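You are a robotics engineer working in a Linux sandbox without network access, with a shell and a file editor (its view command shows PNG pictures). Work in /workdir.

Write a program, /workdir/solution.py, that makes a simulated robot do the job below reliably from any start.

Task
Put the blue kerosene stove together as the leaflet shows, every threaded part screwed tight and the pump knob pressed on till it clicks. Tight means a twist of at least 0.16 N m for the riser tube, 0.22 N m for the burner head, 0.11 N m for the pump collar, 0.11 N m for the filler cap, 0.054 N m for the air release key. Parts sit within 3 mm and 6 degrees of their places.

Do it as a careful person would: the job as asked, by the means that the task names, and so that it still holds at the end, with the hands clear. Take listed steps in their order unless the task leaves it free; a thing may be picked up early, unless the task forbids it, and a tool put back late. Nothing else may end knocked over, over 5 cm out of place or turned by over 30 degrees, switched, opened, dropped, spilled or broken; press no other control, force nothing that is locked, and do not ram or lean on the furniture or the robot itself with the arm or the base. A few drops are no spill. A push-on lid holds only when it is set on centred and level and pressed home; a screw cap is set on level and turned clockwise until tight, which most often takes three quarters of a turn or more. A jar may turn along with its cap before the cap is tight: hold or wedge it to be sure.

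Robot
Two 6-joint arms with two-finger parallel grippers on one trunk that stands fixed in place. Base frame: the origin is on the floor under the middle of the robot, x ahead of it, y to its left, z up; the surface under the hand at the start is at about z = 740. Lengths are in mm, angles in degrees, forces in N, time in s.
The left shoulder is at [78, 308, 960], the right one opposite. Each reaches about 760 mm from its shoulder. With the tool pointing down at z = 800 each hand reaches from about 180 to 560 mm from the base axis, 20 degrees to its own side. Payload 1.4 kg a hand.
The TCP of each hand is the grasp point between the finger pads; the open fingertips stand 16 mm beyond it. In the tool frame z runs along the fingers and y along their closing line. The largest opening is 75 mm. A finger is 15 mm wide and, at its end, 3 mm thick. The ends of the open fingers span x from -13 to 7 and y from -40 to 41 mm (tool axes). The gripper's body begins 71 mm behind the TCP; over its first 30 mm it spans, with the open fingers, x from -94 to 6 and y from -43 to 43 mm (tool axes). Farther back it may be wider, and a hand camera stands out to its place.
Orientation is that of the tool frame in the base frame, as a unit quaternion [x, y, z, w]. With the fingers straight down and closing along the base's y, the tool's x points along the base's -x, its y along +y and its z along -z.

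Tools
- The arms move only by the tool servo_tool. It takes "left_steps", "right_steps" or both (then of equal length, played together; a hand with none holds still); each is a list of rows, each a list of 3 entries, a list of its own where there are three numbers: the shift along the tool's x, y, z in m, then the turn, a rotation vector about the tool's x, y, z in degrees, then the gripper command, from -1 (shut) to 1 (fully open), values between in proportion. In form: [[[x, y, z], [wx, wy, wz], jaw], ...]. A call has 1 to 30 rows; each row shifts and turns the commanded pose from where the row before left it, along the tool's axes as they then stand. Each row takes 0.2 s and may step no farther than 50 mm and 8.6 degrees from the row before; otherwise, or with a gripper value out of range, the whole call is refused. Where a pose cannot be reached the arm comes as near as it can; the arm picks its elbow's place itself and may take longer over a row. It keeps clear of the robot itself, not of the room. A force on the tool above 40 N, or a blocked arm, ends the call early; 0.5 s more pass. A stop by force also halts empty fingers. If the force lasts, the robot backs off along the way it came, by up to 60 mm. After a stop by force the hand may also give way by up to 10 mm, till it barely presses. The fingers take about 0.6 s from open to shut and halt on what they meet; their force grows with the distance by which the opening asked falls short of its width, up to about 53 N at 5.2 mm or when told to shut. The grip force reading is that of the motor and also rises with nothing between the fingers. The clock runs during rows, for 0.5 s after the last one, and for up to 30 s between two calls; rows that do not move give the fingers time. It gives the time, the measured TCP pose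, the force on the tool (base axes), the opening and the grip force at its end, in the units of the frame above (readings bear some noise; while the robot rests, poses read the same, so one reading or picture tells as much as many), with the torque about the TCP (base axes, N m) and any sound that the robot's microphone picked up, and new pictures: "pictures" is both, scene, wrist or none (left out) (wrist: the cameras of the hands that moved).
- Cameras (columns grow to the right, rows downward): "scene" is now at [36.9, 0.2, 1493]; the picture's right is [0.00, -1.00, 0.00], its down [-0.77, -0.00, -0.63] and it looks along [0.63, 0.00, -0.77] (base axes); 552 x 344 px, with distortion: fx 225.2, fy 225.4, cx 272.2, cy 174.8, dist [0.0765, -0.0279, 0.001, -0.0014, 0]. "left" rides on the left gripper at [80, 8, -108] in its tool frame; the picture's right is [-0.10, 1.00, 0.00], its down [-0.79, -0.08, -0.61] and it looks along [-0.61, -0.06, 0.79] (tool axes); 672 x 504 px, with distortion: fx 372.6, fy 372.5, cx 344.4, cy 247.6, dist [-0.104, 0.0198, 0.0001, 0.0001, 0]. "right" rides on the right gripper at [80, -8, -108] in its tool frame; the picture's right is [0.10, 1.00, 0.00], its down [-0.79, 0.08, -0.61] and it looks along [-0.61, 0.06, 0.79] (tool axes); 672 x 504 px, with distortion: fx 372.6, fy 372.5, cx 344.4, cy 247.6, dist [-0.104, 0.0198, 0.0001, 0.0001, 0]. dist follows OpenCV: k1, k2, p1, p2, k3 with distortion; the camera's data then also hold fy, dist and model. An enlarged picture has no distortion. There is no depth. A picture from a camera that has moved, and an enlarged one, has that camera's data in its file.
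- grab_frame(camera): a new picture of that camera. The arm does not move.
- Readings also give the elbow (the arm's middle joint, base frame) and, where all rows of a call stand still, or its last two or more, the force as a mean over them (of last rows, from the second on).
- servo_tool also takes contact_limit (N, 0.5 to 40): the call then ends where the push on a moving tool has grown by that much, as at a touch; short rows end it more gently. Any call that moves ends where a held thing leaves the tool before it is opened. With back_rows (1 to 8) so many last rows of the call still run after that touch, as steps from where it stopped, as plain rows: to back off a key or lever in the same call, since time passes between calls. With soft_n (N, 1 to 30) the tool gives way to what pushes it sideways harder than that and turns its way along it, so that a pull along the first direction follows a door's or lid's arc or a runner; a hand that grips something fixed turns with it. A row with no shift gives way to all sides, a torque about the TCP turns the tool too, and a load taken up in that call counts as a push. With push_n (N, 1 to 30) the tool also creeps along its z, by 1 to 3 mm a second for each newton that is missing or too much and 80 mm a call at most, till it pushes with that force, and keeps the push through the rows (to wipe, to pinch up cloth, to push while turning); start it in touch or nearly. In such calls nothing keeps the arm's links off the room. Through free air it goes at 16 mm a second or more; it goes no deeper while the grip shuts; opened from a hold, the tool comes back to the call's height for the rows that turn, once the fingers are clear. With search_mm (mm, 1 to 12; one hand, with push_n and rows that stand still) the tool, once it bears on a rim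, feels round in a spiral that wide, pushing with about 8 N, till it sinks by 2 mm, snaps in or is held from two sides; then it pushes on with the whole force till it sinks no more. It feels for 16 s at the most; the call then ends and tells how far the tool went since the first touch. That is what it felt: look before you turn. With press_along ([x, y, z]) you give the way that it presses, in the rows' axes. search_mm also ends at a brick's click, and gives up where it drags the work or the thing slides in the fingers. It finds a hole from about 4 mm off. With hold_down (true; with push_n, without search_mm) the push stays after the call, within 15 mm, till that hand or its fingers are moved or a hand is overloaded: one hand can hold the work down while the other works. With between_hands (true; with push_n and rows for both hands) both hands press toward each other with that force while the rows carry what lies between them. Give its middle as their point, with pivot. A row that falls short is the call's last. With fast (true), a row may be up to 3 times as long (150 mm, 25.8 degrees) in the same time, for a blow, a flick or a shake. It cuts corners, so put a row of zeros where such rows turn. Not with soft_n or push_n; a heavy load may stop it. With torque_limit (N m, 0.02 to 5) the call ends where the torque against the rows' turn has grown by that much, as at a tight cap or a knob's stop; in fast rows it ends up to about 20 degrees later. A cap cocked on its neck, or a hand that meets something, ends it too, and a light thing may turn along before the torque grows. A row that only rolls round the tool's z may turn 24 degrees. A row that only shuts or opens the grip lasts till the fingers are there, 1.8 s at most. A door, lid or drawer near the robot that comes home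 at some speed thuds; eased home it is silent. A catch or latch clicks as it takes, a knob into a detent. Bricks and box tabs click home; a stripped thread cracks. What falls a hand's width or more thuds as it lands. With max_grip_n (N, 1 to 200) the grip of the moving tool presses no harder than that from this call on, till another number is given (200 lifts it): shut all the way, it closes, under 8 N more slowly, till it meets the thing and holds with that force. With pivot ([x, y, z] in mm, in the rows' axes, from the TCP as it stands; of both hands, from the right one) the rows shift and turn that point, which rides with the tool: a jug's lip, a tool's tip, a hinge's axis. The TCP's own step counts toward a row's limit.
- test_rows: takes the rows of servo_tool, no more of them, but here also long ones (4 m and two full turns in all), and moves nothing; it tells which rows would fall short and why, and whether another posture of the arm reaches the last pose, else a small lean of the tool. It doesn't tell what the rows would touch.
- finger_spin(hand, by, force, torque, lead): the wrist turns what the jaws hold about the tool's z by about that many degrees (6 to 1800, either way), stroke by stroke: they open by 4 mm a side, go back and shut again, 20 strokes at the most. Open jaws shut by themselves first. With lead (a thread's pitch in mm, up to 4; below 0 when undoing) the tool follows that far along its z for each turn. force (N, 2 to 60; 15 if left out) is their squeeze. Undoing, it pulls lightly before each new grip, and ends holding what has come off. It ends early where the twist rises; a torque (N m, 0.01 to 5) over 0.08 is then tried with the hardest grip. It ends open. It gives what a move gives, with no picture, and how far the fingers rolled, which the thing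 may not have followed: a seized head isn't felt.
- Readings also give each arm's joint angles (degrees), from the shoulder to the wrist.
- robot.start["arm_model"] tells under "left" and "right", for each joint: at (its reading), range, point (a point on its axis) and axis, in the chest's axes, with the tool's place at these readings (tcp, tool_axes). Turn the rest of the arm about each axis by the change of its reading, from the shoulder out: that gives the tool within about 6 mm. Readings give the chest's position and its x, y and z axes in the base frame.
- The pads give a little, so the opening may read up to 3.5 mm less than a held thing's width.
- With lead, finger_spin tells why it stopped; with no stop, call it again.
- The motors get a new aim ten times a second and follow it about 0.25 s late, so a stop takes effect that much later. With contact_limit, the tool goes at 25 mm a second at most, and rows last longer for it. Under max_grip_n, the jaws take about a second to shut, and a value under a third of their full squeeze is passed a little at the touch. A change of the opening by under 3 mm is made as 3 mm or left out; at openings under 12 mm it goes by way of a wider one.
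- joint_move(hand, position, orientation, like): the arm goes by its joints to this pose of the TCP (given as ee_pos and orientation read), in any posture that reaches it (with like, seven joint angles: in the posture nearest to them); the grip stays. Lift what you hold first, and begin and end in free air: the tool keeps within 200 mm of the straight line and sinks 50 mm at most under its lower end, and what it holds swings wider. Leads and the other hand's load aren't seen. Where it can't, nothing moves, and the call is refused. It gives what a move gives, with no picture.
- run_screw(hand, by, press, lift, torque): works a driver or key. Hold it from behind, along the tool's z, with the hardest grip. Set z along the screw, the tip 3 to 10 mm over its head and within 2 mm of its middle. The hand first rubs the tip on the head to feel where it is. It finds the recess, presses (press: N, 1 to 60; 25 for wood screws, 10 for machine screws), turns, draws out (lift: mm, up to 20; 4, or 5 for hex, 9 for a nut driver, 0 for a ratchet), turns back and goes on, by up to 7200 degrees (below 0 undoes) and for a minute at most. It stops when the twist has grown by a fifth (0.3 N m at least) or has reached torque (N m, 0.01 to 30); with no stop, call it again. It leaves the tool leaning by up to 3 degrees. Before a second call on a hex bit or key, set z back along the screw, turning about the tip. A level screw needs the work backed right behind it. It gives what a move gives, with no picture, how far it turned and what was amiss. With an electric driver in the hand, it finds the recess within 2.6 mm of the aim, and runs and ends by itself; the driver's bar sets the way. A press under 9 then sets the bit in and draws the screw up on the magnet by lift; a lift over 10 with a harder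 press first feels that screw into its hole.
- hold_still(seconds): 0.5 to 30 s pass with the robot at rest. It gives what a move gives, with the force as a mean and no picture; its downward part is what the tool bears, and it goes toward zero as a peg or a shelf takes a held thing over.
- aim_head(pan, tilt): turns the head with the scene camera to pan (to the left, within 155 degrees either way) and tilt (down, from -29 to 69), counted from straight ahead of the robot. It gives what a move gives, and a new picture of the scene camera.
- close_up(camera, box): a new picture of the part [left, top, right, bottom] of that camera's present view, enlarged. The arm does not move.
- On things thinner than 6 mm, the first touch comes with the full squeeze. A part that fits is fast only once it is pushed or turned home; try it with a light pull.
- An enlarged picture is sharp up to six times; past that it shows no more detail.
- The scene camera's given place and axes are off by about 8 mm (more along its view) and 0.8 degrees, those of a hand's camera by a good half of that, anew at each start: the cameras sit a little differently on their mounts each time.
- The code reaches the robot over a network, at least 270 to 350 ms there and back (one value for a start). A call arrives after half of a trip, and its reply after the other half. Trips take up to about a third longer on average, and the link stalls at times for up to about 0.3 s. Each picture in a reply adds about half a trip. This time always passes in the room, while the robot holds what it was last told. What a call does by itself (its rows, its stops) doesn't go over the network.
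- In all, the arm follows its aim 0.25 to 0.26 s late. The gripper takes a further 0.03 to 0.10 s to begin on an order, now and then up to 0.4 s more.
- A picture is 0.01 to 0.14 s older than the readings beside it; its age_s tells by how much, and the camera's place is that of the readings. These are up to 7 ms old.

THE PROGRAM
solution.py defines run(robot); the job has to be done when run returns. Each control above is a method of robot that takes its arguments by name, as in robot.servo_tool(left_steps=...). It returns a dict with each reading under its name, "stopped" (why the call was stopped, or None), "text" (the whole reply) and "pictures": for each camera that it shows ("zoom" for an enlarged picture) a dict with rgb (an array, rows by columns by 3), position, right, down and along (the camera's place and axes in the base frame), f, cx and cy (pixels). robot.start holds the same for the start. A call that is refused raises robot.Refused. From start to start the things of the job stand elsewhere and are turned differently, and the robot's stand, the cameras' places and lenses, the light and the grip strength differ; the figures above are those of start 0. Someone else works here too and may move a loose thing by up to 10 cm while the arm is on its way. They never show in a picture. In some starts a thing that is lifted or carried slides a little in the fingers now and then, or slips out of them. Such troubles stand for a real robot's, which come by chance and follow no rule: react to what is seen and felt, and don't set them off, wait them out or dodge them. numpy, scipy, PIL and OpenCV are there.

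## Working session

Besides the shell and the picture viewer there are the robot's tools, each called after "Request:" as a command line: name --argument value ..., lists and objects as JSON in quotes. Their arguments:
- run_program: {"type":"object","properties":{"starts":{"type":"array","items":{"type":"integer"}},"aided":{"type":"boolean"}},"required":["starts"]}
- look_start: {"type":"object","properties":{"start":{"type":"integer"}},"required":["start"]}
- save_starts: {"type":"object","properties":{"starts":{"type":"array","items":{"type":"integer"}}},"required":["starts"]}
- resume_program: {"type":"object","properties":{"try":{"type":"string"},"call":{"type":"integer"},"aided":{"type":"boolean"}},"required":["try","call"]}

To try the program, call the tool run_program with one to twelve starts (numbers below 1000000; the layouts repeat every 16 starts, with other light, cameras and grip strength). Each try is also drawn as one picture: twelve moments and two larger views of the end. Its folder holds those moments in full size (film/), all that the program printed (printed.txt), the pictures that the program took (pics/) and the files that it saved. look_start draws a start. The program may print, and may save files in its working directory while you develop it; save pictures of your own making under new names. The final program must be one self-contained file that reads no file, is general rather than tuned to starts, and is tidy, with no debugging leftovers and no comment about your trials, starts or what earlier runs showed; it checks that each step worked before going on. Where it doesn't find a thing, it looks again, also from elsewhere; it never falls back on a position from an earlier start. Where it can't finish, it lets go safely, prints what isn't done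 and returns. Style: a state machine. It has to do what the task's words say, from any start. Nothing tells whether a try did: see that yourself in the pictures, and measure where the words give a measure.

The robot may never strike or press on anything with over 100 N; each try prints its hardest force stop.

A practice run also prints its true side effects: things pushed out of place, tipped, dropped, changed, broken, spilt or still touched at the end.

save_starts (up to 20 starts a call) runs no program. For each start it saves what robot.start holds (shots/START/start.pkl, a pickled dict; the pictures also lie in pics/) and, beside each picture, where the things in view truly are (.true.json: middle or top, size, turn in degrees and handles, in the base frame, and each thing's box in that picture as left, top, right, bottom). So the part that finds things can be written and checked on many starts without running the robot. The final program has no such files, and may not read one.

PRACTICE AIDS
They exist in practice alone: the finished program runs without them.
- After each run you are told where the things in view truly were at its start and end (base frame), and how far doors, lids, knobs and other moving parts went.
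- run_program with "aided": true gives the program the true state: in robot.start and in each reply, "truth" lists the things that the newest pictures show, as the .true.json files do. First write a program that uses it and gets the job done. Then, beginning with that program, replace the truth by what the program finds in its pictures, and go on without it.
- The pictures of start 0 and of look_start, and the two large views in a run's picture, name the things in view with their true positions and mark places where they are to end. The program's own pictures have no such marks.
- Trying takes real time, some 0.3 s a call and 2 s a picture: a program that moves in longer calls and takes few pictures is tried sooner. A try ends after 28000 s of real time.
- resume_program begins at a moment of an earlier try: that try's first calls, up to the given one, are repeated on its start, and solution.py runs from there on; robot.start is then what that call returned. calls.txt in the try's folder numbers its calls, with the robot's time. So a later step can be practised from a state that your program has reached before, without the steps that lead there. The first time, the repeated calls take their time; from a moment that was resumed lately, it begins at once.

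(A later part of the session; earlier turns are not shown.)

```bash
cd /workdir; ls; wc -l src/*.py; cat ed.py; cat build.py
```

```text
__pycache__
an1.py
an2.py
an3.py
an4.py
an5.py
bias.py
build.py
calls.py
col1.py
devlog.py
devtap.py
dv.py
dv2.py
ed.py
exp.py
exp2.py
far.py
fin.py
fit2.py
fit_finger.py
fit_part.py
fit_tank.py
ih.py
ih2.py
ih3.py
ih4.py
ih5.py
inh.py
ins.sh
jl.py
leg3.py
leg4.py
lg.sh
lib0.py
m0.txt
m13.txt
mock.py
mont.py
mover.py
ov.py
pa.py
pics
r0.txt
r1.txt
reach.py
refit.py
rod.py
rp.py
runs
shots
shv.py
sl2.py
slips.py
solution.py
src
src_017
src_018
src_021
src_022
src_023
start0
t1.py
t13.py
t2.py
tankmv.py
th.py
tl.py
tp.py
tr.py
trk.py
ts1.py
v
why.py
xp1.py
xp2.py
xp3.py
xp4.py
yawt.py
yawt2.py
    98 src/a_geom.py
   326 src/b_vision.py
   256 src/c_models.py
   147 src/c_search.py
    56 src/d_chain.py
   184 src/e_arm.py
    51 src/f_belief.py
   208 src/g_bench.py
   249 src/h_hand.py
   302 src/i_plans.py
   173 src/j_skills.py
   376 src/k_fitting.py
   384 src/l_job.py
  2810 total
import re,sys
def sub(f,a,b,n=1):
    p='/workdir/src/'+f; s=open(p).read()
    assert s.count(a)>=1,(f,a[:60])
    assert n==0 or s.count(a)==n,(f,a[:60],s.count(a))
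    open(p,'w').write(s.replace(a,b))
def cut(f,start,end,new=''):
    "replace from start up to (not including) end"
    p='/workdir/src/'+f; s=open(p).read(); i=s.index(start); j=s.index(end,i+1) if end else len(s)
    open(p,'w').write(s[:i]+new+s[j:])
"python3 build.py [final] : src/*.py -> solution.py"
import sys,glob,re
final='final' in sys.argv
out=[] if final else ["import sys; sys.path.insert(0,'/workdir')\n"]
for f in sorted(glob.glob('/workdir/src/*.py')):
    L=[l for l in open(f) if not re.match(r'from [a-z]_\w+ import \*',l) and not(final and l.rstrip().endswith('# dev'))]
    out.append(''.join(L).strip('\n')+'\n\n\n')
if len(sys.argv)>1 and not final: out.append(open(sys.argv[1]).read())
s=re.sub(r'\n{4,}','\n\n\n',''.join(out)).rstrip()+'\n'
s=re.sub(r'\n\n\n(    def |    @)',r'\n\n\1',s)
open('/workdir/solution.py','w').write(s); compile(s,'solution.py','exec'); print(s.count('\n'),'lines')
```

```bash
cd /workdir; cat src/k_fitting.py
```

```text
from j_skills import *


# ---------------------------------------------------------------------------
# Fitting a held part to the stove
# ---------------------------------------------------------------------------

SEARCH_PATTERN = [(0, 0), (0, 1.3), (0, -1.3), (0, 0), (-1.2, 2.4), (-1.2, -2.4), (1.2, 0)]
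SIGHT_BIAS = 1.1
THREAD_PITCH, THREAD_LENGTH = 1.0, 3.5
SPARE_TURNS = 1100
# Twists at the wrist (N m): the most that a free part and the arm's friction take in long and in short strokes,
# and what proves a part tight at once.
STROKE_TWIST, STEP_TWIST, SURE_TWIST = 0.5, 0.4, 0.72
COLLAR_DEPTH, ROD_PLAY = 12.0, 9.0
ROLL_STIFFNESS = STIFFNESS[5] / 1000


class Fitting:
    """The work of one hand on one part at its seat; goal is where the part has to go, as last measured.

    A part is set down tipped and a little short of its mate, so that its low edge dips in; a shove then takes it
    to where that edge catches, and there it is stood upright.
    """

    def __init__(self, grasp, seat, engaged=None, turned=0.0):
        self.hand, self.part, self.width, self.seat = grasp.hand, grasp.thing, grasp.width, seat
        self.bench, self.name = self.hand.bench, seat.kind.name
        self.grip = self.taken = self.part.local
        goals = seatings(self.hand, self.part, seat, self.grip, self.width)
        if not goals:
            raise Trouble(f'the seat of the {self.name} is out of reach')
        self.goal = goals[len(goals) // 2 if seat.threaded else 0]
        step = seat.kind.period or 15
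        span = min(15 * (len(goals) - 1), 210) // step * step
        first = -15 * (len(goals) // 2 - (len(goals) - 1 - span // 15) // 2)
        if engaged is not None:
            first += wrap(yaw_of(engaged) - yaw_of(self.goal))
            self.goal = flat_pose(engaged[:3, 3], yaw_of(engaged))
        self.sweep, self.lag = (first, first + span), 0 * UP
        self.turned, self.reached = turned, 0.0
        self.secure = not seat.threaded and seat.kind is not KNOB
        self.push = 1.2 if seat.kind in LONG_KINDS else 2.5
        self.choose_tip()

    def choose_tip(self):
        """Settle which edge of the part is the low one, and by how much it is tipped."""
        hand, seat = self.hand, self.seat
        inward = heading(hand.base - self.goal[:3, 3])
        if seat.kind is LEG:
            inward -= wrap(inward - yaw_of(self.goal) - 45, 90)
        posts, outline = self.bench.posts([self.part]), hand.outline(self.width)
        for self.tip, side in ((seat.tip, 0), (seat.tip, 180), (0.6 * seat.tip, 0), (0.6 * seat.tip, 180), (0, 0)):
            self.low = toward(inward + side)
            tools = [self.tool(seat.entry + height, tip=self.tip) for height in (-4, 0, HOVER)]
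            if all(hand.reaches(tool, 1) for tool in tools) and hand.gap(tools[1], outline, posts) > 4:
                break
        self.way = self.low if seat.peg else -self.low
        DEV.say('tip', self.tip, side, self.low, hand.joints_for(tools[1]), self.sweep)  # dev

    def tool(self, height, turned=0.0, aside=0 * UP, tip=0.0):
        """The tool's pose with the part at a height above its seat."""
        frame = shifted(self.goal @ flat_pose(height * UP, -turned), aside)
        return nudged(frame, np.r_[0, 0, 0, tip * np.cross(UP, self.low)]) @ inverse(self.grip)

    @property
    def foot(self):
        return apply(self.hand.frame, self.grip[:3, 3])

    @property
    def offset(self):
        """Where the part's foot is, counted from its seat."""
        return self.foot - self.goal[:3, 3]

    @property
    def astray(self):
        return norm(self.offset[:2]) > 6.5

    @property
    def over_seat(self):
        """Whether the part, let go where it is, may well come to rest on its mate."""
        return norm(self.offset[:2]) < 30 and (self.seat.kind is not PLUNGER or self.offset[2] < self.seat.entry - 4)

    @property
    def angle(self):
        """How far the hand has turned clockwise from the goal."""
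        middle = sum(self.sweep) / 2
        return middle + wrap(yaw_of(self.goal) - yaw_of(self.hand.frame @ self.grip) - middle)

    @property
    def twist(self):
        return (self.hand.order - self.hand.joints)[5] * ROLL_STIFFNESS

    def note(self, word):  # dev
        DEV.say(word, self.offset, lean_of(self.hand.frame @ self.grip), self.hand.width, DEV.truth(self.name, self.seat.local[:2, 3]))  # dev

    def hover_pose(self, height, tip):
        """Pegs wait beside their holes, against whose darkness their ends would not show."""
        across = unit(np.cross(UP, self.tool(height)[:3, 0]))
        places = [self.tool(height + HOVER, aside=side * 20 * self.seat.peg * across, tip=tip) for side in (1, -1, 0)]
        outline, posts = self.hand.outline(self.width, self.part.kind, self.grip), self.bench.posts([self.part])
        return next((tool for tool in places if self.hand.reaches(tool) and self.hand.gap(tool, outline, posts) > 9),
                    places[-1])

    def rising(self, height):
        """The tool's pose straight above where it is, with the part no lower than height."""
        return shifted(self.hand.frame, max(height - self.offset[2], 0) * UP)

    def measure(self):
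        """Find the part and the tank in the same pictures."""
        hand, tank = self.hand, self.bench.tank
        check_hold(hand, self.width)
        wide, near = hand.look(), hand.look(self.part.place + 5 * UP, 1.8 if self.part.kind.reach > 45 else 2.2)
        if not hand.inspect([wide, near], self.taken):
            raise Trouble(f'the {self.name} does not show in the fingers')
        self.grip, yaw = self.part.local, yaw_of(self.goal) - yaw_of(tank.frame)
        seat = hand.locate_tank([wide, near]) @ flat_pose(self.seat.local[:3, 3], yaw)
        self.goal = shifted(seat, SIGHT_BIAS * unit((self.foot - apply(hand.frame @ inverse(wide.tool), wide.eye)) * (1, 1, 0)))
        self.note('measured')  # dev

    def lift_for(self, joints, height):
        """The shoulder's turn that lifts the part by height."""
        return math.degrees(height / -joint_twists(self.hand.base, joints, self.foot)[0][1, 2])

    def poise(self, height, aside, tip):
        """Aim the part from above, so that the shoulder alone can set it down; returns the joints for that."""
        hand, target = self.hand, self.goal[:3, 3] + aside + height * UP
        joints, lifted = hand.joints_for(self.tool(height, 0, aside, tip)), self.rising(height + 10)
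        above = joints - SHOULDER_ONLY * self.lift_for(joints, 10)
        hand.follow(hand.line(lifted, 6) + hand.line(hand.tool_for(above), 8, 3, lifted)[:-1] + [above])
        for tolerance in (0.12, 0.17, 0.22, 0.3):
            above = hand.fine_joints(self.grip[:3, 3], target)
            above[1] = above[1] - self.lift_for(above, 9) if self.offset[2] < height + 4.5 else hand.joints[1]
            hand.point_wrist(above)
            joints = hand.fine_joints(self.grip[:3, 3], target)
            DEV.say('  wrist', (joints - hand.joints)[3:5], self.offset[2] - height)  # dev
            if norm((joints - hand.joints) * WRIST_ONLY) < tolerance and self.offset[2] > height + 2:
                break
        return joints

    def shove(self, way_to_go):
        """Urge the part along its way, harder and harder; False if it slides on instead of catching."""
        hand, start, wag = self.hand, self.offset, 0.2 * self.push * np.cross(UP, self.way)
        rest = hand.order - hand.way * hand.friction * WRIST_ONLY
        for force in self.push * vec(0.4, 0.8, 1.25, 1.75):
            hand.urge(rest, [force * self.way + side * wag for side in (1, -1, 1, -1, 0)], self.grip[:3, 3])
            moved = self.offset - start
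            DEV.say('  shove', force, moved @ self.way, moved @ np.cross(UP, self.way), moved[2], DEV.truth(self.name, self.seat.local[:2, 3]))  # dev
            if moved @ self.way > way_to_go + 8:
                return False
            if moved[2] < -2.5:
                break
        return True

    def settle(self):
        """Take the shove off, and wag the part under a firm downward push so that it centres itself."""
        hand, foot, wag = self.hand, self.grip[:3, 3], 0.4 * self.push * np.cross(UP, self.way)
        rest = hand.joints + hand.sag + hand.friction * SHOULDER_ONLY + hand.load_for(hand.joints, -1.6 * self.push * UP, foot)
        hand.urge(rest, [share * wag for share in (0, 1, -1, 0.6, -0.6, 0.3, 0)], foot)
        hand.way = 1.0 * SHOULDER_ONLY
        self.note(' settled')  # dev

    def work_down(self, upright, twists, bias=0 * UP):
        """Take the part through poses about an upright one, bearing down on it all the while, and let it sink."""
        frames = [nudged(upright, twist) for twist in twists] + [shifted(upright, -depth * UP) for depth in (0, 2, 4)]
        path = [self.hand.joints_for(frame @ inverse(self.grip), self.hand.play) for frame in frames]
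        self.hand.bear(path, bias - 1.4 * self.push * UP, self.grip[:3, 3])

    def stand_upright(self, foot):
        upright = flat_pose(foot, yaw_of(self.goal))
        twist = twist_between(upright, self.hand.frame @ self.grip)
        shares = np.linspace(1, 0, int(max(norm(twist[:3]) / 2.5, norm(twist[3:]) / 1.7)) + 2)[1:-1]
        self.work_down(upright, [share * twist for share in shares], 0.15 * self.push * self.way)
        self.note(' upright')  # dev

    def wobble(self):
        leans = [np.r_[0, 0, 0, 2.2 * toward(angle)] for angle in range(0, 450, 45)]
        self.work_down(flat_pose(self.foot, yaw_of(self.goal)), leans)
        self.note(' wobbled')  # dev

    def try_entry(self, height, aside, tip):
        """One try at getting the part into its mate; True if it has gone in.

        Above the entry the mate is the plunger's rod, which goes along with a shove and has to be brought back.
        """
        seat, on_rod = self.seat, height > self.seat.entry
        self.hand.land(self.poise(height, aside - seat.run_up * bool(tip) * self.way, tip), self.push, self.grip[:3, 3])
        self.note(' landed')  # dev
        landed = self.offset[2]
        if landed > height - (5.5 if tip else 2.5):
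            if not tip or not self.shove(seat.run_up + ROD_PLAY * on_rod):
                return False
            self.settle()
        if seat.threaded and not on_rod:
            deepest, inside = height - 8.5, max(landed - 2.2, height - 3.3)
        else:
            deepest, inside = -10, height - 0.55 * min(height, 10)
        self.stand_upright(self.foot - on_rod * self.offset * (1, 1, 0))
        if self.offset[2] > inside and not self.astray:
            self.wobble()
        entered = deepest < self.offset[2] < inside and not self.astray
        DEV.hook('verdict', self, entered)  # dev
        return entered and (seat.kind is not KNOB or self.press_home())

    def enter(self, height, tip):
        """Find the way in at the height where the part meets its mate."""
        for count, (along, across) in enumerate(SEARCH_PATTERN):
            if count == 3:
                self.hand.go(self.rising(height + 12), step=6)
                self.hand.go(self.hover_pose(height + 12 * (height > self.seat.entry), tip), step=10)
                self.measure()
            check_hold(self.hand, self.width)
            DEV.say('try', count)  # dev
            if self.try_entry(height, along * self.way + across * np.cross(UP, self.way), tip):
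                self.goal = shifted(self.goal, self.offset * (1, 1, 0))
                return
        self.hand.go(self.rising(self.seat.clear + HOVER), step=8)
        raise Trouble(f'the {self.name} does not go in')

    def sink(self, end, force):
        """Lower the part along its mate; stops where it no longer follows."""
        start = self.offset[2]
        for height in np.linspace(start, end, int(max(start - end, 0) / 14) + 2)[1:]:
            self.hand.press(self.hand.line(self.tool(height), 3.5, 2), force)
            self.note(f' lower {height:.0f} {force}')  # dev
            if self.offset[2] > height + 3:
                self.wobble()
            if self.offset[2] > height + 6:
                break

    def slide_down(self, end, enough, force):
        self.sink(end, force)
        if self.offset[2] > enough or self.astray:
            self.hand.go(self.rising(self.seat.clear + HOVER), step=8)
            raise Trouble(f'the {self.name} does not slide down')

    def insert(self):
        """Bring the part from the air into its mate: to its seat, or to the start of its thread."""
        seat = self.seat
        self.hand.travel(self.hover_pose(seat.clear, self.tip))
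        self.measure()
        DEV.hook('trials', self)  # dev
        if seat.kind is COLLAR:
            self.enter(seat.clear - COLLAR_DEPTH, self.tip)
            self.slide_down(seat.entry + 12, seat.entry + 18, 0)
            self.measure()
        self.enter(seat.entry, self.tip)
        if not seat.threaded and seat.kind is not KNOB:
            self.slide_down(0, seat.drop, 1.5)

    def press_home(self):
        """Press down, harder and harder, till the part snaps in."""
        hand = self.hand
        joints, rest, hand.sounds = hand.joints, hand.order, ''
        for force in range(6, 43, 6):
            going = hand.send(hand.rows([rest + hand.load_for(joints, (less - force) * UP) for less in (4.5, 3, 1.5, 0)]))
            self.note(f' press {force:.0f} {hand.reply[hand.side + "_wrist_force"]}')  # dev
            self.secure = 'snap' in hand.sounds or 'click' in hand.sounds
            if self.secure or not going or norm(self.offset[:2]) > 7 + 0.2 * force:
                break
        hand.send(hand.rows(np.linspace(hand.order, hand.joints + hand.sag, 6)[1:]))
        self.note(' eased')  # dev
        return self.secure

    def arc(self, height, start, end, lag=0 * UP):
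        """Joints for a turn about the part, slowing down at its end so that the arm does not swing past."""
        steps = np.r_[0, np.ones(int(abs(end - start) / 21)), 0.6, 0.3, 0.1]
        angles = start + (end - start) * np.cumsum(steps) / steps.sum()
        return [self.hand.joints_for(self.tool(height, angle) @ pose(-lag)) for angle in angles]

    def regrip_rows(self, height):
        """Rows that open the hand, take it back as far as its sweep and the part's flats allow, and shut it."""
        hand, step = self.hand, self.part.kind.period or 1
        self.reached -= max((self.reached - self.sweep[0] + 1) // step, 0) * step
        back = hand.orders(self.arc(height, self.angle, self.reached, self.lag)[1:])
        rows = hand.rows([hand.joints + hand.sag]) + hand.rows([hand.order], min(2 * self.part.kind.radius + 16, OPEN))
        return rows + hand.rows(back + back[-1:], fast=True) + hand.rows([hand.order], 0)

    def check_grip(self):
        if self.hand.width < max(self.width - 4.5, 2):
            raise Trouble(f'the fingers have lost the {self.name}')

    def stroke(self, height, most):
        """Turn the part on with a light grip, a new one if the sweep is used up; True if it went freely."""
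        hand, again = self.hand, self.reached > self.sweep[1] - 20
        rows = self.regrip_rows(height) if again else []
        start, self.reached = self.reached, min(self.sweep[1], self.reached + most)
        forth = self.arc(height, start, self.reached)
        orders = [order + hand.load_for(order, -UP) for order in hand.orders(forth[1:], forth[0])]
        going = hand.send(rows + hand.rows(orders, fast=True), fast=True, max_grip_n=self.seat.squeeze)
        self.reached = self.reached if going else self.angle
        self.turned += max(self.reached - start, 10)
        self.note(f' stroke {self.turned:.0f} h {height:.1f} tw {self.twist:.2f} lag {self.lag.round(1)}')  # dev
        self.check_grip()
        free = going and self.twist < STROKE_TWIST and hand.width < self.width + 1.2
        if free and again:
            miss = twist_between(np.eye(4), inverse(self.tool(height, self.reached)) @ hand.frame)[:3]
            self.lag = np.clip(self.lag + 0.6 * miss * (1, 0, 1), -5, 5)
        return free

    def stands_twist(self, height):
        """Turn the part on in short steps with the hardest grip; True once it stands far more twist than it needs."""
        hand, resisted = self.hand, 0
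        hand.send(self.regrip_rows(height), fast=True, max_grip_n=200)
        self.check_grip()
        for count in range(30):
            start, late = self.angle, self.turned - self.seat.turns
            goal = self.tool(height, start + (7 if late < 80 else 14))
            going = hand.send(hand.rows(hand.orders([hand.joints_for(goal)]) * 2))
            self.reached, self.turned = self.angle, self.turned + max(self.angle - start, 3)
            self.note(f' twist {self.twist:.2f} at {self.turned:.0f}')  # dev
            resisted = resisted + 1 if self.twist > STEP_TWIST else 0
            if not going or self.twist > SURE_TWIST or resisted >= (2 if late > 25 else 4):
                return True
            if not resisted and (self.reached > self.sweep[1] - 14 or count and late < -40):
                break
        return False

    def screw(self):
        """Turn the part down its thread, in long strokes till it is nearly home and then in short ones.

        The key's wing forces the fingers apart once it is tight; they must not slide past its corners.
        """
        def sunk():
            return min(self.turned / 360 * THREAD_PITCH, THREAD_LENGTH)
        top, free = self.offset[2] + sunk(), not self.turned
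        self.hand_over()
        while not self.secure:
            left = self.seat.turns - 10 - self.turned
            if left < -SPARE_TURNS:
                raise Trouble(f'the {self.name} does not get tight')
            if self.seat.kind is KEY:
                self.stroke(top - sunk(), 62)
                self.secure = self.hand.width > self.width + 1.2
            elif free and left > 15:
                free = self.stroke(top - sunk(), left)
            else:
                self.secure, free = self.stands_twist(top - sunk()), True

    def hand_over(self):
        """From now on the part counts as a piece of the stove."""
        if self.part.carrier is self.hand:
            yaw = yaw_of(self.hand.frame @ self.grip) - yaw_of(self.bench.tank.frame)
            self.part.local, self.part.carrier = flat_pose(self.seat.local[:3, 3], yaw), self.bench.tank

    def release(self):
        hand, part = self.hand, self.part
        self.hand_over()
        if self.seat.threaded:
            part.local = flat_pose(part.local[:3, 3], yaw_of(hand.frame @ self.grip) - yaw_of(self.bench.tank.frame))
        room = 9 if part.kind is INNER_CAP else 14
        hand.let_go(max(self.width, 2 * part.kind.radius * self.seat.threaded) + room)
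        withdraw(hand, 45)
        hand.send(hand.rows([hand.order] * 2, OPEN), max_grip_n=200)


def seen_on_stove(hand, part):
    """The part's pose in the tank's frame as the hand's camera shows it, or None."""
    bench, kind = hand.bench, part.kind
    wide, near = hand.look(), hand.look(part.middle, 1.5 if kind.reach > 45 else 2.2)
    tank = bench.sight_tank([wide, near])
    if not tank:
        return None
    drift = tank.frame @ inverse(bench.tank.frame)
    others = wide.gripper + [(shapes, drift @ frame) for shapes, frame in bench.bodies([part])]
    fits = []
    yaws = {RISER: (20, -20), KEY: (30, -30, 60, -60, 90)}.get(kind, ())
    lean = 0.7 if kind is LEG else 2
    for height, yaw in [(0, 0)] + [(0, yaw) for yaw in yaws] + [(8, 0)]:
        guess = tank.frame @ part.local @ flat_pose(height * UP, yaw)
        fits.append(fit_body([wide, near], kind.shapes, guess, [1, 1, 3, lean, lean, 12], 6, TABLE, others))
        DEV.say('SITS', kind.name, twist_between(part.local, inverse(tank.frame) @ fits[-1].frame), fits[-1].support, fits[-1].count, DEV.truth(kind.name, part.local[:2, 3]))  # dev
        if fits[-1].support > 0.75:
            break
    fit = max(fits, key=lambda fit: fit.support + 0.1 * (fit is fits[0]))
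    return inverse(tank.frame) @ fit.frame if fit.support > 0.55 else None
```

```bash
cd /workdir; cat src/l_job.py
```

```text
from k_fitting import *


# ---------------------------------------------------------------------------
# The job, as a state machine: each state does one step and returns the next state
# ---------------------------------------------------------------------------

SEATS = [Seat(RISER, pose(29.6 * UP), 9, 10, 2.5, turns=1440, squeeze=22),
         Seat(CUP, pose(75.2 * UP), 11.7, 10, 3.2),
         Seat(HEAD, pose(78 * UP), 9, 10, 3.2, turns=1455, squeeze=15),
         Seat(INNER_CAP, pose(111.5 * UP), 12.3, 6, 4.5),
         Seat(OUTER_CAP, pose(111.5 * UP), 6.8, 4, 4.5, peg=True, clear=18),
         *(Seat(LEG, SOCKETS[index] @ pose(-33.8 * UP), 33.8, 9, 4.5, peg=True, drop=22) for index in (2, 0, 1)),
         Seat(RING, pose(153.4 * UP), 10.5, 0, 0),
         Seat(FILLER_CAP, pose(NECK - 12 * UP), 12, 5, 5, turns=1080, squeeze=23),
         Seat(KEY, pose(NECK + 4.8 * UP), 7.2, 7, 2.5, turns=1080, squeeze=14),
         Seat(PLUNGER, pose(BARREL - 62 * UP), 62, 8, 4.5, peg=True, drop=25),
         Seat(COLLAR, pose(BARREL - 11 * UP), 11, 6, 3, turns=1080, squeeze=23, clear=49),
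         Seat(KNOB, pose(BARREL + 29 * UP), 9, 10, 2.5)]
LOOKOUTS = [vec(x, y, TABLE) for y in (-460, -260, -60, 60, 260, 460) for x in (330, 580)]
MOST_STATES, MOST_SETBACKS, MOST_MOVES, MOST_HAULS = 400, 8, 12, 4


class Job:
    """Stage is the state to come back to after a setback or a side task."""

    def __init__(self, robot):
        self.robot, self.bench = robot, Bench(robot)
        self.left, self.right = self.hands = [Hand(robot, side, self.bench) for side in SIDES]
        self.seats = list(SEATS)
        self.stage = self.survey
        self.haul = self.grasp = self.fitting = None
        self.setbacks = self.hauls = 0
        self.drawbacks, self.moves, self.laid_out, self.fitted = {}, Counter(), [], []

    def run(self):
        state = self.stage
        for _ in range(MOST_STATES):
            DEV.say('STATE', state.__name__)  # dev
            try:
                state = state()
            except (Trouble, self.robot.Refused, np.linalg.LinAlgError) as trouble:
                print(f'Setback: {trouble}')
                DEV.say('SETBACK', repr(trouble)[:200])  # dev
                self.setbacks += 1
                state = self.recover if self.setbacks <= MOST_SETBACKS else None
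            if state is None:
                return

    # Helpers

    @property
    def seat(self):
        return self.seats[0]

    def begin(self, stage):
        self.stage, self.setbacks = stage, 0
        return stage

    def parts_for(self, seat):
        return [part for part in self.bench.parts if part.kind.upright is seat.kind and part.known and part not in self.fitted]

    def fitter_of(self, part):
        return self.left if part.kind.upright in (RING, LEG) else self.right

    def use(self, hand):
        """Get the other hand out of this one's way."""
        for other in self.hands:
            if other is not hand:
                other.park()
        return hand

    def look_round(self, hand, views):
        """Look at the tank from several places; returns how often it showed."""
        point, count = self.bench.tank.middle, 0
        for view in views:
            if self.use(hand).visit(point, *view):
                view = hand.look()
                count += bool(self.bench.sight_tank([view]))
                if self.hauls:
                    self.bench.refresh(view)
        return count

    def scan(self, points):
        """Look at these places on the table with the hands' cameras, for as long as parts are missing."""
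        for point in points:
            hand = nearest_first(self.hands, point)[0]
            if self.bench.missing and self.use(hand).visit(point, 330):
                self.bench.discover([hand.look()], self.bench.missing)

    def pick(self, grasp):
        """Take a part, after a setback a little higher or lower; False if it has moved and the plan is void."""
        self.grasp, self.fitting = grasp, None
        self.use(grasp.hand)
        if not sight_before_grasp(grasp):
            return False
        take(grasp, pose((0, 3, 0, -3)[self.setbacks % 4] * (not grasp.thing.kind.angle) * UP))
        return True

    def relay(self, part, taker, keep_off=NO_POSTS):
        """Take a step toward having a loose part upright and within the taker's easy reach; False if there is none."""
        self.moves[part] += 1
        if self.moves[part] > MOST_MOVES:
            return False
        plan = turning_plan(self.hands, part, keep_off) or relay_plan(self.hands, part, taker, keep_off)
        if plan and self.pick(plan[0]):
            put_down(*plan)
        return bool(plan)

    def look_closely(self, hand, part):
        """A view of a loose part from close by, or None if the hand cannot get there."""
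        roll = (0, 50, -50)[self.setbacks % 3]
        if any(self.use(hand).visit(part.middle, max(distance, 3 * part.kind.reach), roll) for distance in (190, 260, 330)):
            view = hand.look()
            if part not in self.bench.refresh(view, part):
                part.lose()
                raise Trouble(f'the {part.kind.name} is not where it seemed to be')
            return view

    def draw_in(self, part):
        """Rake in a part that is too far off to be gripped; False if it is not, or if that cannot be done."""
        hand = nearest_first(self.hands, part.place)[0]
        if norm((part.place - hand.base)[:2]) < 470 or grasps(hand, part):
            return False
        view = self.look_closely(hand, part)
        if view:
            self.bench.sight(part, [view])
        stroke = rake_plan(hand, part)
        if stroke:
            rake(hand, stroke)
            part.lose()
        return bool(stroke)

    def bring_near(self, part):
        """Take a step toward having a loose part handy; False if there is none."""
        taker = self.fitter_of(part)
        if part.carrier or self.moves[part] > MOST_MOVES or is_handy(taker, part):
            return False
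        return self.relay(part, taker) or self.draw_in(part)

    def can_work_at(self, seat):
        """Whether the tank stands so that a hand can reach this seat with its part."""
        if seat.kind in LONG_KINDS:
            return any(grasp_for_seat(self.hands, part, seat) for part in self.parts_for(seat))
        part = Thing(seat.kind, np.eye(4))
        ways = (Grasp(self.fitter_of(part), part, *seat.kind.holds[0], pitch) for pitch in seat.pitches)
        return any(seatings(grasp.hand, part, seat, grasp.grip, grasp.width) for grasp in ways)

    def in_place(self, frame):
        miss = frame[:3, 3] - self.seat.local[:3, 3]
        return norm(miss[:2]) < 3 and miss[2] < (8 if self.seat.kind is LEG else 3) and lean_of(frame) < 6

    # States that get things ready

    def survey(self):
        """Find the things on the table with the head's camera."""
        for hand in self.hands:
            hand.jump(hand.parking)
        for aim in HEAD_AIMS:
            if not self.bench.rack or self.bench.missing:
                self.bench.survey(aim, self.bench.load_of(None))
        if not self.bench.rack:
            raise Trouble('the tank or the rack is not in sight')
        return self.begin(self.calibrate)

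    def calibrate(self):
        """Learn where each hand's fingers and camera truly are."""
        before = self.bench.tank.frame
        for hand in self.hands:
            for across in (300, 380, 220):
                self.use(hand).travel(pose((330, hand.sign * across, 985), tool_axes(0)), 50)
                if hand.find_fingers(hand.look()):
                    break
            if not self.look_round(hand, ((330, 0), (300, -hand.sign * 50))):
                raise Trouble(f'the tank does not show to the {hand.side} hand')
        self.bench.realign(before)
        if self.use(self.left).visit(apply(self.bench.rack.frame, 40 * UP), 330):
            sight_rack(self.bench, self.left.look())
        hardest = next(seat for seat in SEATS if seat.kind is LEG)
        self.drawbacks = {place: drawback(place, self.left, hardest) for place in WORK_PLACES}
        DEV.say('drawbacks', list(self.drawbacks.values()))  # dev
        return self.begin(self.clear_way)

    def clear_way(self):
        """Plan the tank's way to where both hands can work on it, and take away what stands there."""
        plan = haul_plan(self.bench, *self.hands, self.drawbacks)
        if not plan:
            self.look_round(self.left, ((300, 40), (300, -40)))
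            raise Trouble('there is no way to bring the tank within reach')
        self.haul, in_way = plan
        DEV.say('haul', self.haul.place, self.haul.bow, [part.kind.name for part in in_way])  # dev
        for part in sorted(in_way, key=lambda part: norm(part.place - self.right.base)):
            if any(self.relay(part, taker, self.haul.swept) for taker in (self.fitter_of(part), self.left)):
                return self.resume
        return self.move_tank

    def move_tank(self):
        grip_tank(self.bench, self.haul)
        self.hauls += 1
        drag_tank(self.bench, self.haul)
        release_tank(*self.hands)
        for hand in self.hands[::-1]:
            self.look_round(hand, ((270, -80), (250, 0, 0, 10), (270, 80)))
        DEV.say('tank', self.bench.tank.place, yaw_of(self.bench.tank.frame), DEV.truth('tank'), [self.can_work_at(seat) for seat in self.seats])  # dev
        if all(map(self.can_work_at, self.seats)) or self.hauls >= MOST_HAULS:
            return self.begin(self.lay_out)
        if norm((self.bench.tank.place - self.haul.at(1)[:3, 3])[:2]) < 10:
            self.drawbacks[self.haul.place] += 100
        return self.clear_way

    def lay_out(self):
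        """While the stove is low, bring near the parts that no hand could take straight to their seats."""
        for seat in self.seats:
            for part in self.parts_for(seat):
                if part.carrier is None and part.kind is not RING and part not in self.laid_out:
                    if not grasp_for_seat(self.hands, part, seat) and self.bring_near(part):
                        return self.resume
                    self.laid_out.append(part)
        return self.begin(self.fetch)

    # States that fit one part

    def fetch(self):
        """Pick up the next part, or first get it to where and how it can be picked up."""
        if not self.seats:
            return None
        DEV.say('=====', self.seat.kind.name)  # dev
        parts = self.parts_for(self.seat)
        if not parts:
            return self.search
        for part in parts:
            grasp = grasp_for_seat(self.hands, part, self.seat)
            if grasp:
                return self.insert if self.pick(grasp) else self.fetch
        part = next((part for part in parts if not part.carrier), parts[0])
        plan = raising_plan(self.hands, part, self.seat)
        if plan and self.pick(plan[0]):
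            stand_up(*plan)
            return self.insert
        if plan or self.bring_near(part):
            return self.resume
        raise Trouble(f'the {part.kind.name} is out of reach')

    def insert(self):
        self.fitting = Fitting(self.grasp, self.seat)
        self.fitting.insert()
        self.stage = self.check
        return self.screw if self.seat.threaded else self.release

    def screw(self):
        self.fitting.screw()
        return self.release

    def release(self):
        self.stage = self.check
        self.fitting.release()
        return self.check

    def check(self):
        """See that the part sits in its place. The plunger's bright rod does not show well; it was felt into the barrel."""
        hand, part, seen = self.fitting.hand, self.fitting.part, None
        if part.kind is PLUNGER:
            return self.tick_off
        for view in (None, (230, -50, 0, 15), (230, 50, 0, 15)):
            if view is None or hand.visit(part.middle, *view):
                found = seen_on_stove(hand, part)
                seen = seen if found is None else found
                if found is not None and self.in_place(found):
                    break
        if seen is None:
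            part.lose()
            self.stage = self.fetch
            raise Trouble(f'the {part.kind.name} is not on the stove')
        if self.in_place(seen) and self.fitting.secure:
            return self.tick_off
        part.local = seen
        return self.take_again

    def tick_off(self):
        self.fitted.append(self.fitting.part)
        self.seats.pop(0)
        return self.begin(self.fetch)

    def take_again(self):
        """Grip a part that is on the stove but not home, to screw it on or to set it in anew."""
        hand, part, seat = self.fitting.hand, self.fitting.part, self.seat
        self.setbacks += 1
        self.grasp = grasp_for_seat([hand], part, seat)
        if not self.grasp or self.setbacks > MOST_SETBACKS:
            return None
        miss = part.local[:3, 3] - seat.local[:3, 3]
        engaged = seat.threaded and miss[2] < seat.entry - 2.5 and norm(miss[:2]) < 3.5
        hand.travel(self.grasp.before(self.grasp.back), self.grasp.jaw)
        error = hand.locate_tank([hand.look()]) @ inverse(self.bench.tank.frame)
        frame = error @ part.frame
        self.stage = self.check
        take(self.grasp, error, lift=not engaged)
        if not engaged:
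            self.stage = self.fetch
            return self.insert
        self.fitting = Fitting(self.grasp, seat, frame, self.fitting.turned)
        return self.screw

    # States that deal with setbacks

    def recover(self):
        """Get the hands into a known state, and work out what has become of the part that was held."""
        for hand in self.hands:
            if hand.held and self.fitting:
                firm = has_hold(hand, self.grasp.width)
                if firm and (self.seat.kind in LONG_KINDS or self.setbacks % 2):
                    return self.insert
                if not firm and self.fitting.over_seat:
                    return self.release
            self.empty(hand)
        return self.resume

    def empty(self, hand):
        """Put down what the hand still holds. A part that slips out just above its hole in the rack drops back in."""
        part, grasp, rack = hand.held, self.grasp, self.bench.rack
        if part and hand.width > 2:
            set_aside(grasp)
        elif part and grasp.carrier is rack and norm((part.frame - rack.frame @ grasp.origin)[:2, 3]) < 12:
            part.local, part.carrier, part.fallen = grasp.origin, rack, True
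        elif part:
            part.lose()
        if hand.jaw == 0:
            hand.let_go(hand.width + 22)
            withdraw(hand)
        hand.send(hand.rows([hand.order]), max_grip_n=200)

    def resume(self):
        """Take up the stage again, once it is known where and how each part lies that has fallen."""
        fallen = [part for part in self.bench.load_of(None) if part.fallen]
        if not fallen:
            return self.stage
        return self.examine if all(part.known for part in fallen) else self.search

    def search(self):
        """Look for missing parts: where they were last, then with the head's camera, then all over with the hands'."""
        bench, missing = self.bench, self.bench.missing
        self.scan([part.place for part in missing if part.fallen])
        for aim in HEAD_AIMS[:3]:
            if bench.missing:
                for hand in self.hands:
                    hand.park()
                bench.survey(aim, bench.missing)
        self.scan(LOOKOUTS)
        if bench.missing == missing:
            self.setbacks += 2
            for part in missing:
                part.fallen = True
            raise Trouble('nowhere in sight: ' + ', '.join(part.kind.name for part in missing))
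        return self.resume

    def examine(self):
        """Look closely at a part that has fallen, to see how it rests."""
        part = next(part for part in self.bench.loose if part.fallen)
        hand = nearest_first(self.hands, part.place)[0]
        if self.look_closely(hand, part):
            self.bench.recognise(hand.look(part.middle, np.clip(70 / part.kind.reach, 1, 2.5)), part)
        part.fallen = False
        return self.resume

    def finish(self):
        """Leave the hands empty and clear of the work, and tell what is not done."""
        for hand in self.hands:
            try:
                self.empty(hand)
                hand.park()
            except (Trouble, self.robot.Refused) as trouble:
                print(f'The {hand.side} hand could not be parked: {trouble}')
        if self.seats:
            print('Not done: ' + ', '.join(seat.kind.name for seat in self.seats))
        else:
            print('The stove is put together.')


def run(robot):
    robot = DEV.begin(robot)  # dev
    job = Job(robot)
    DEV.hook('job', job)  # dev
    job.run()
    job.finish()
```

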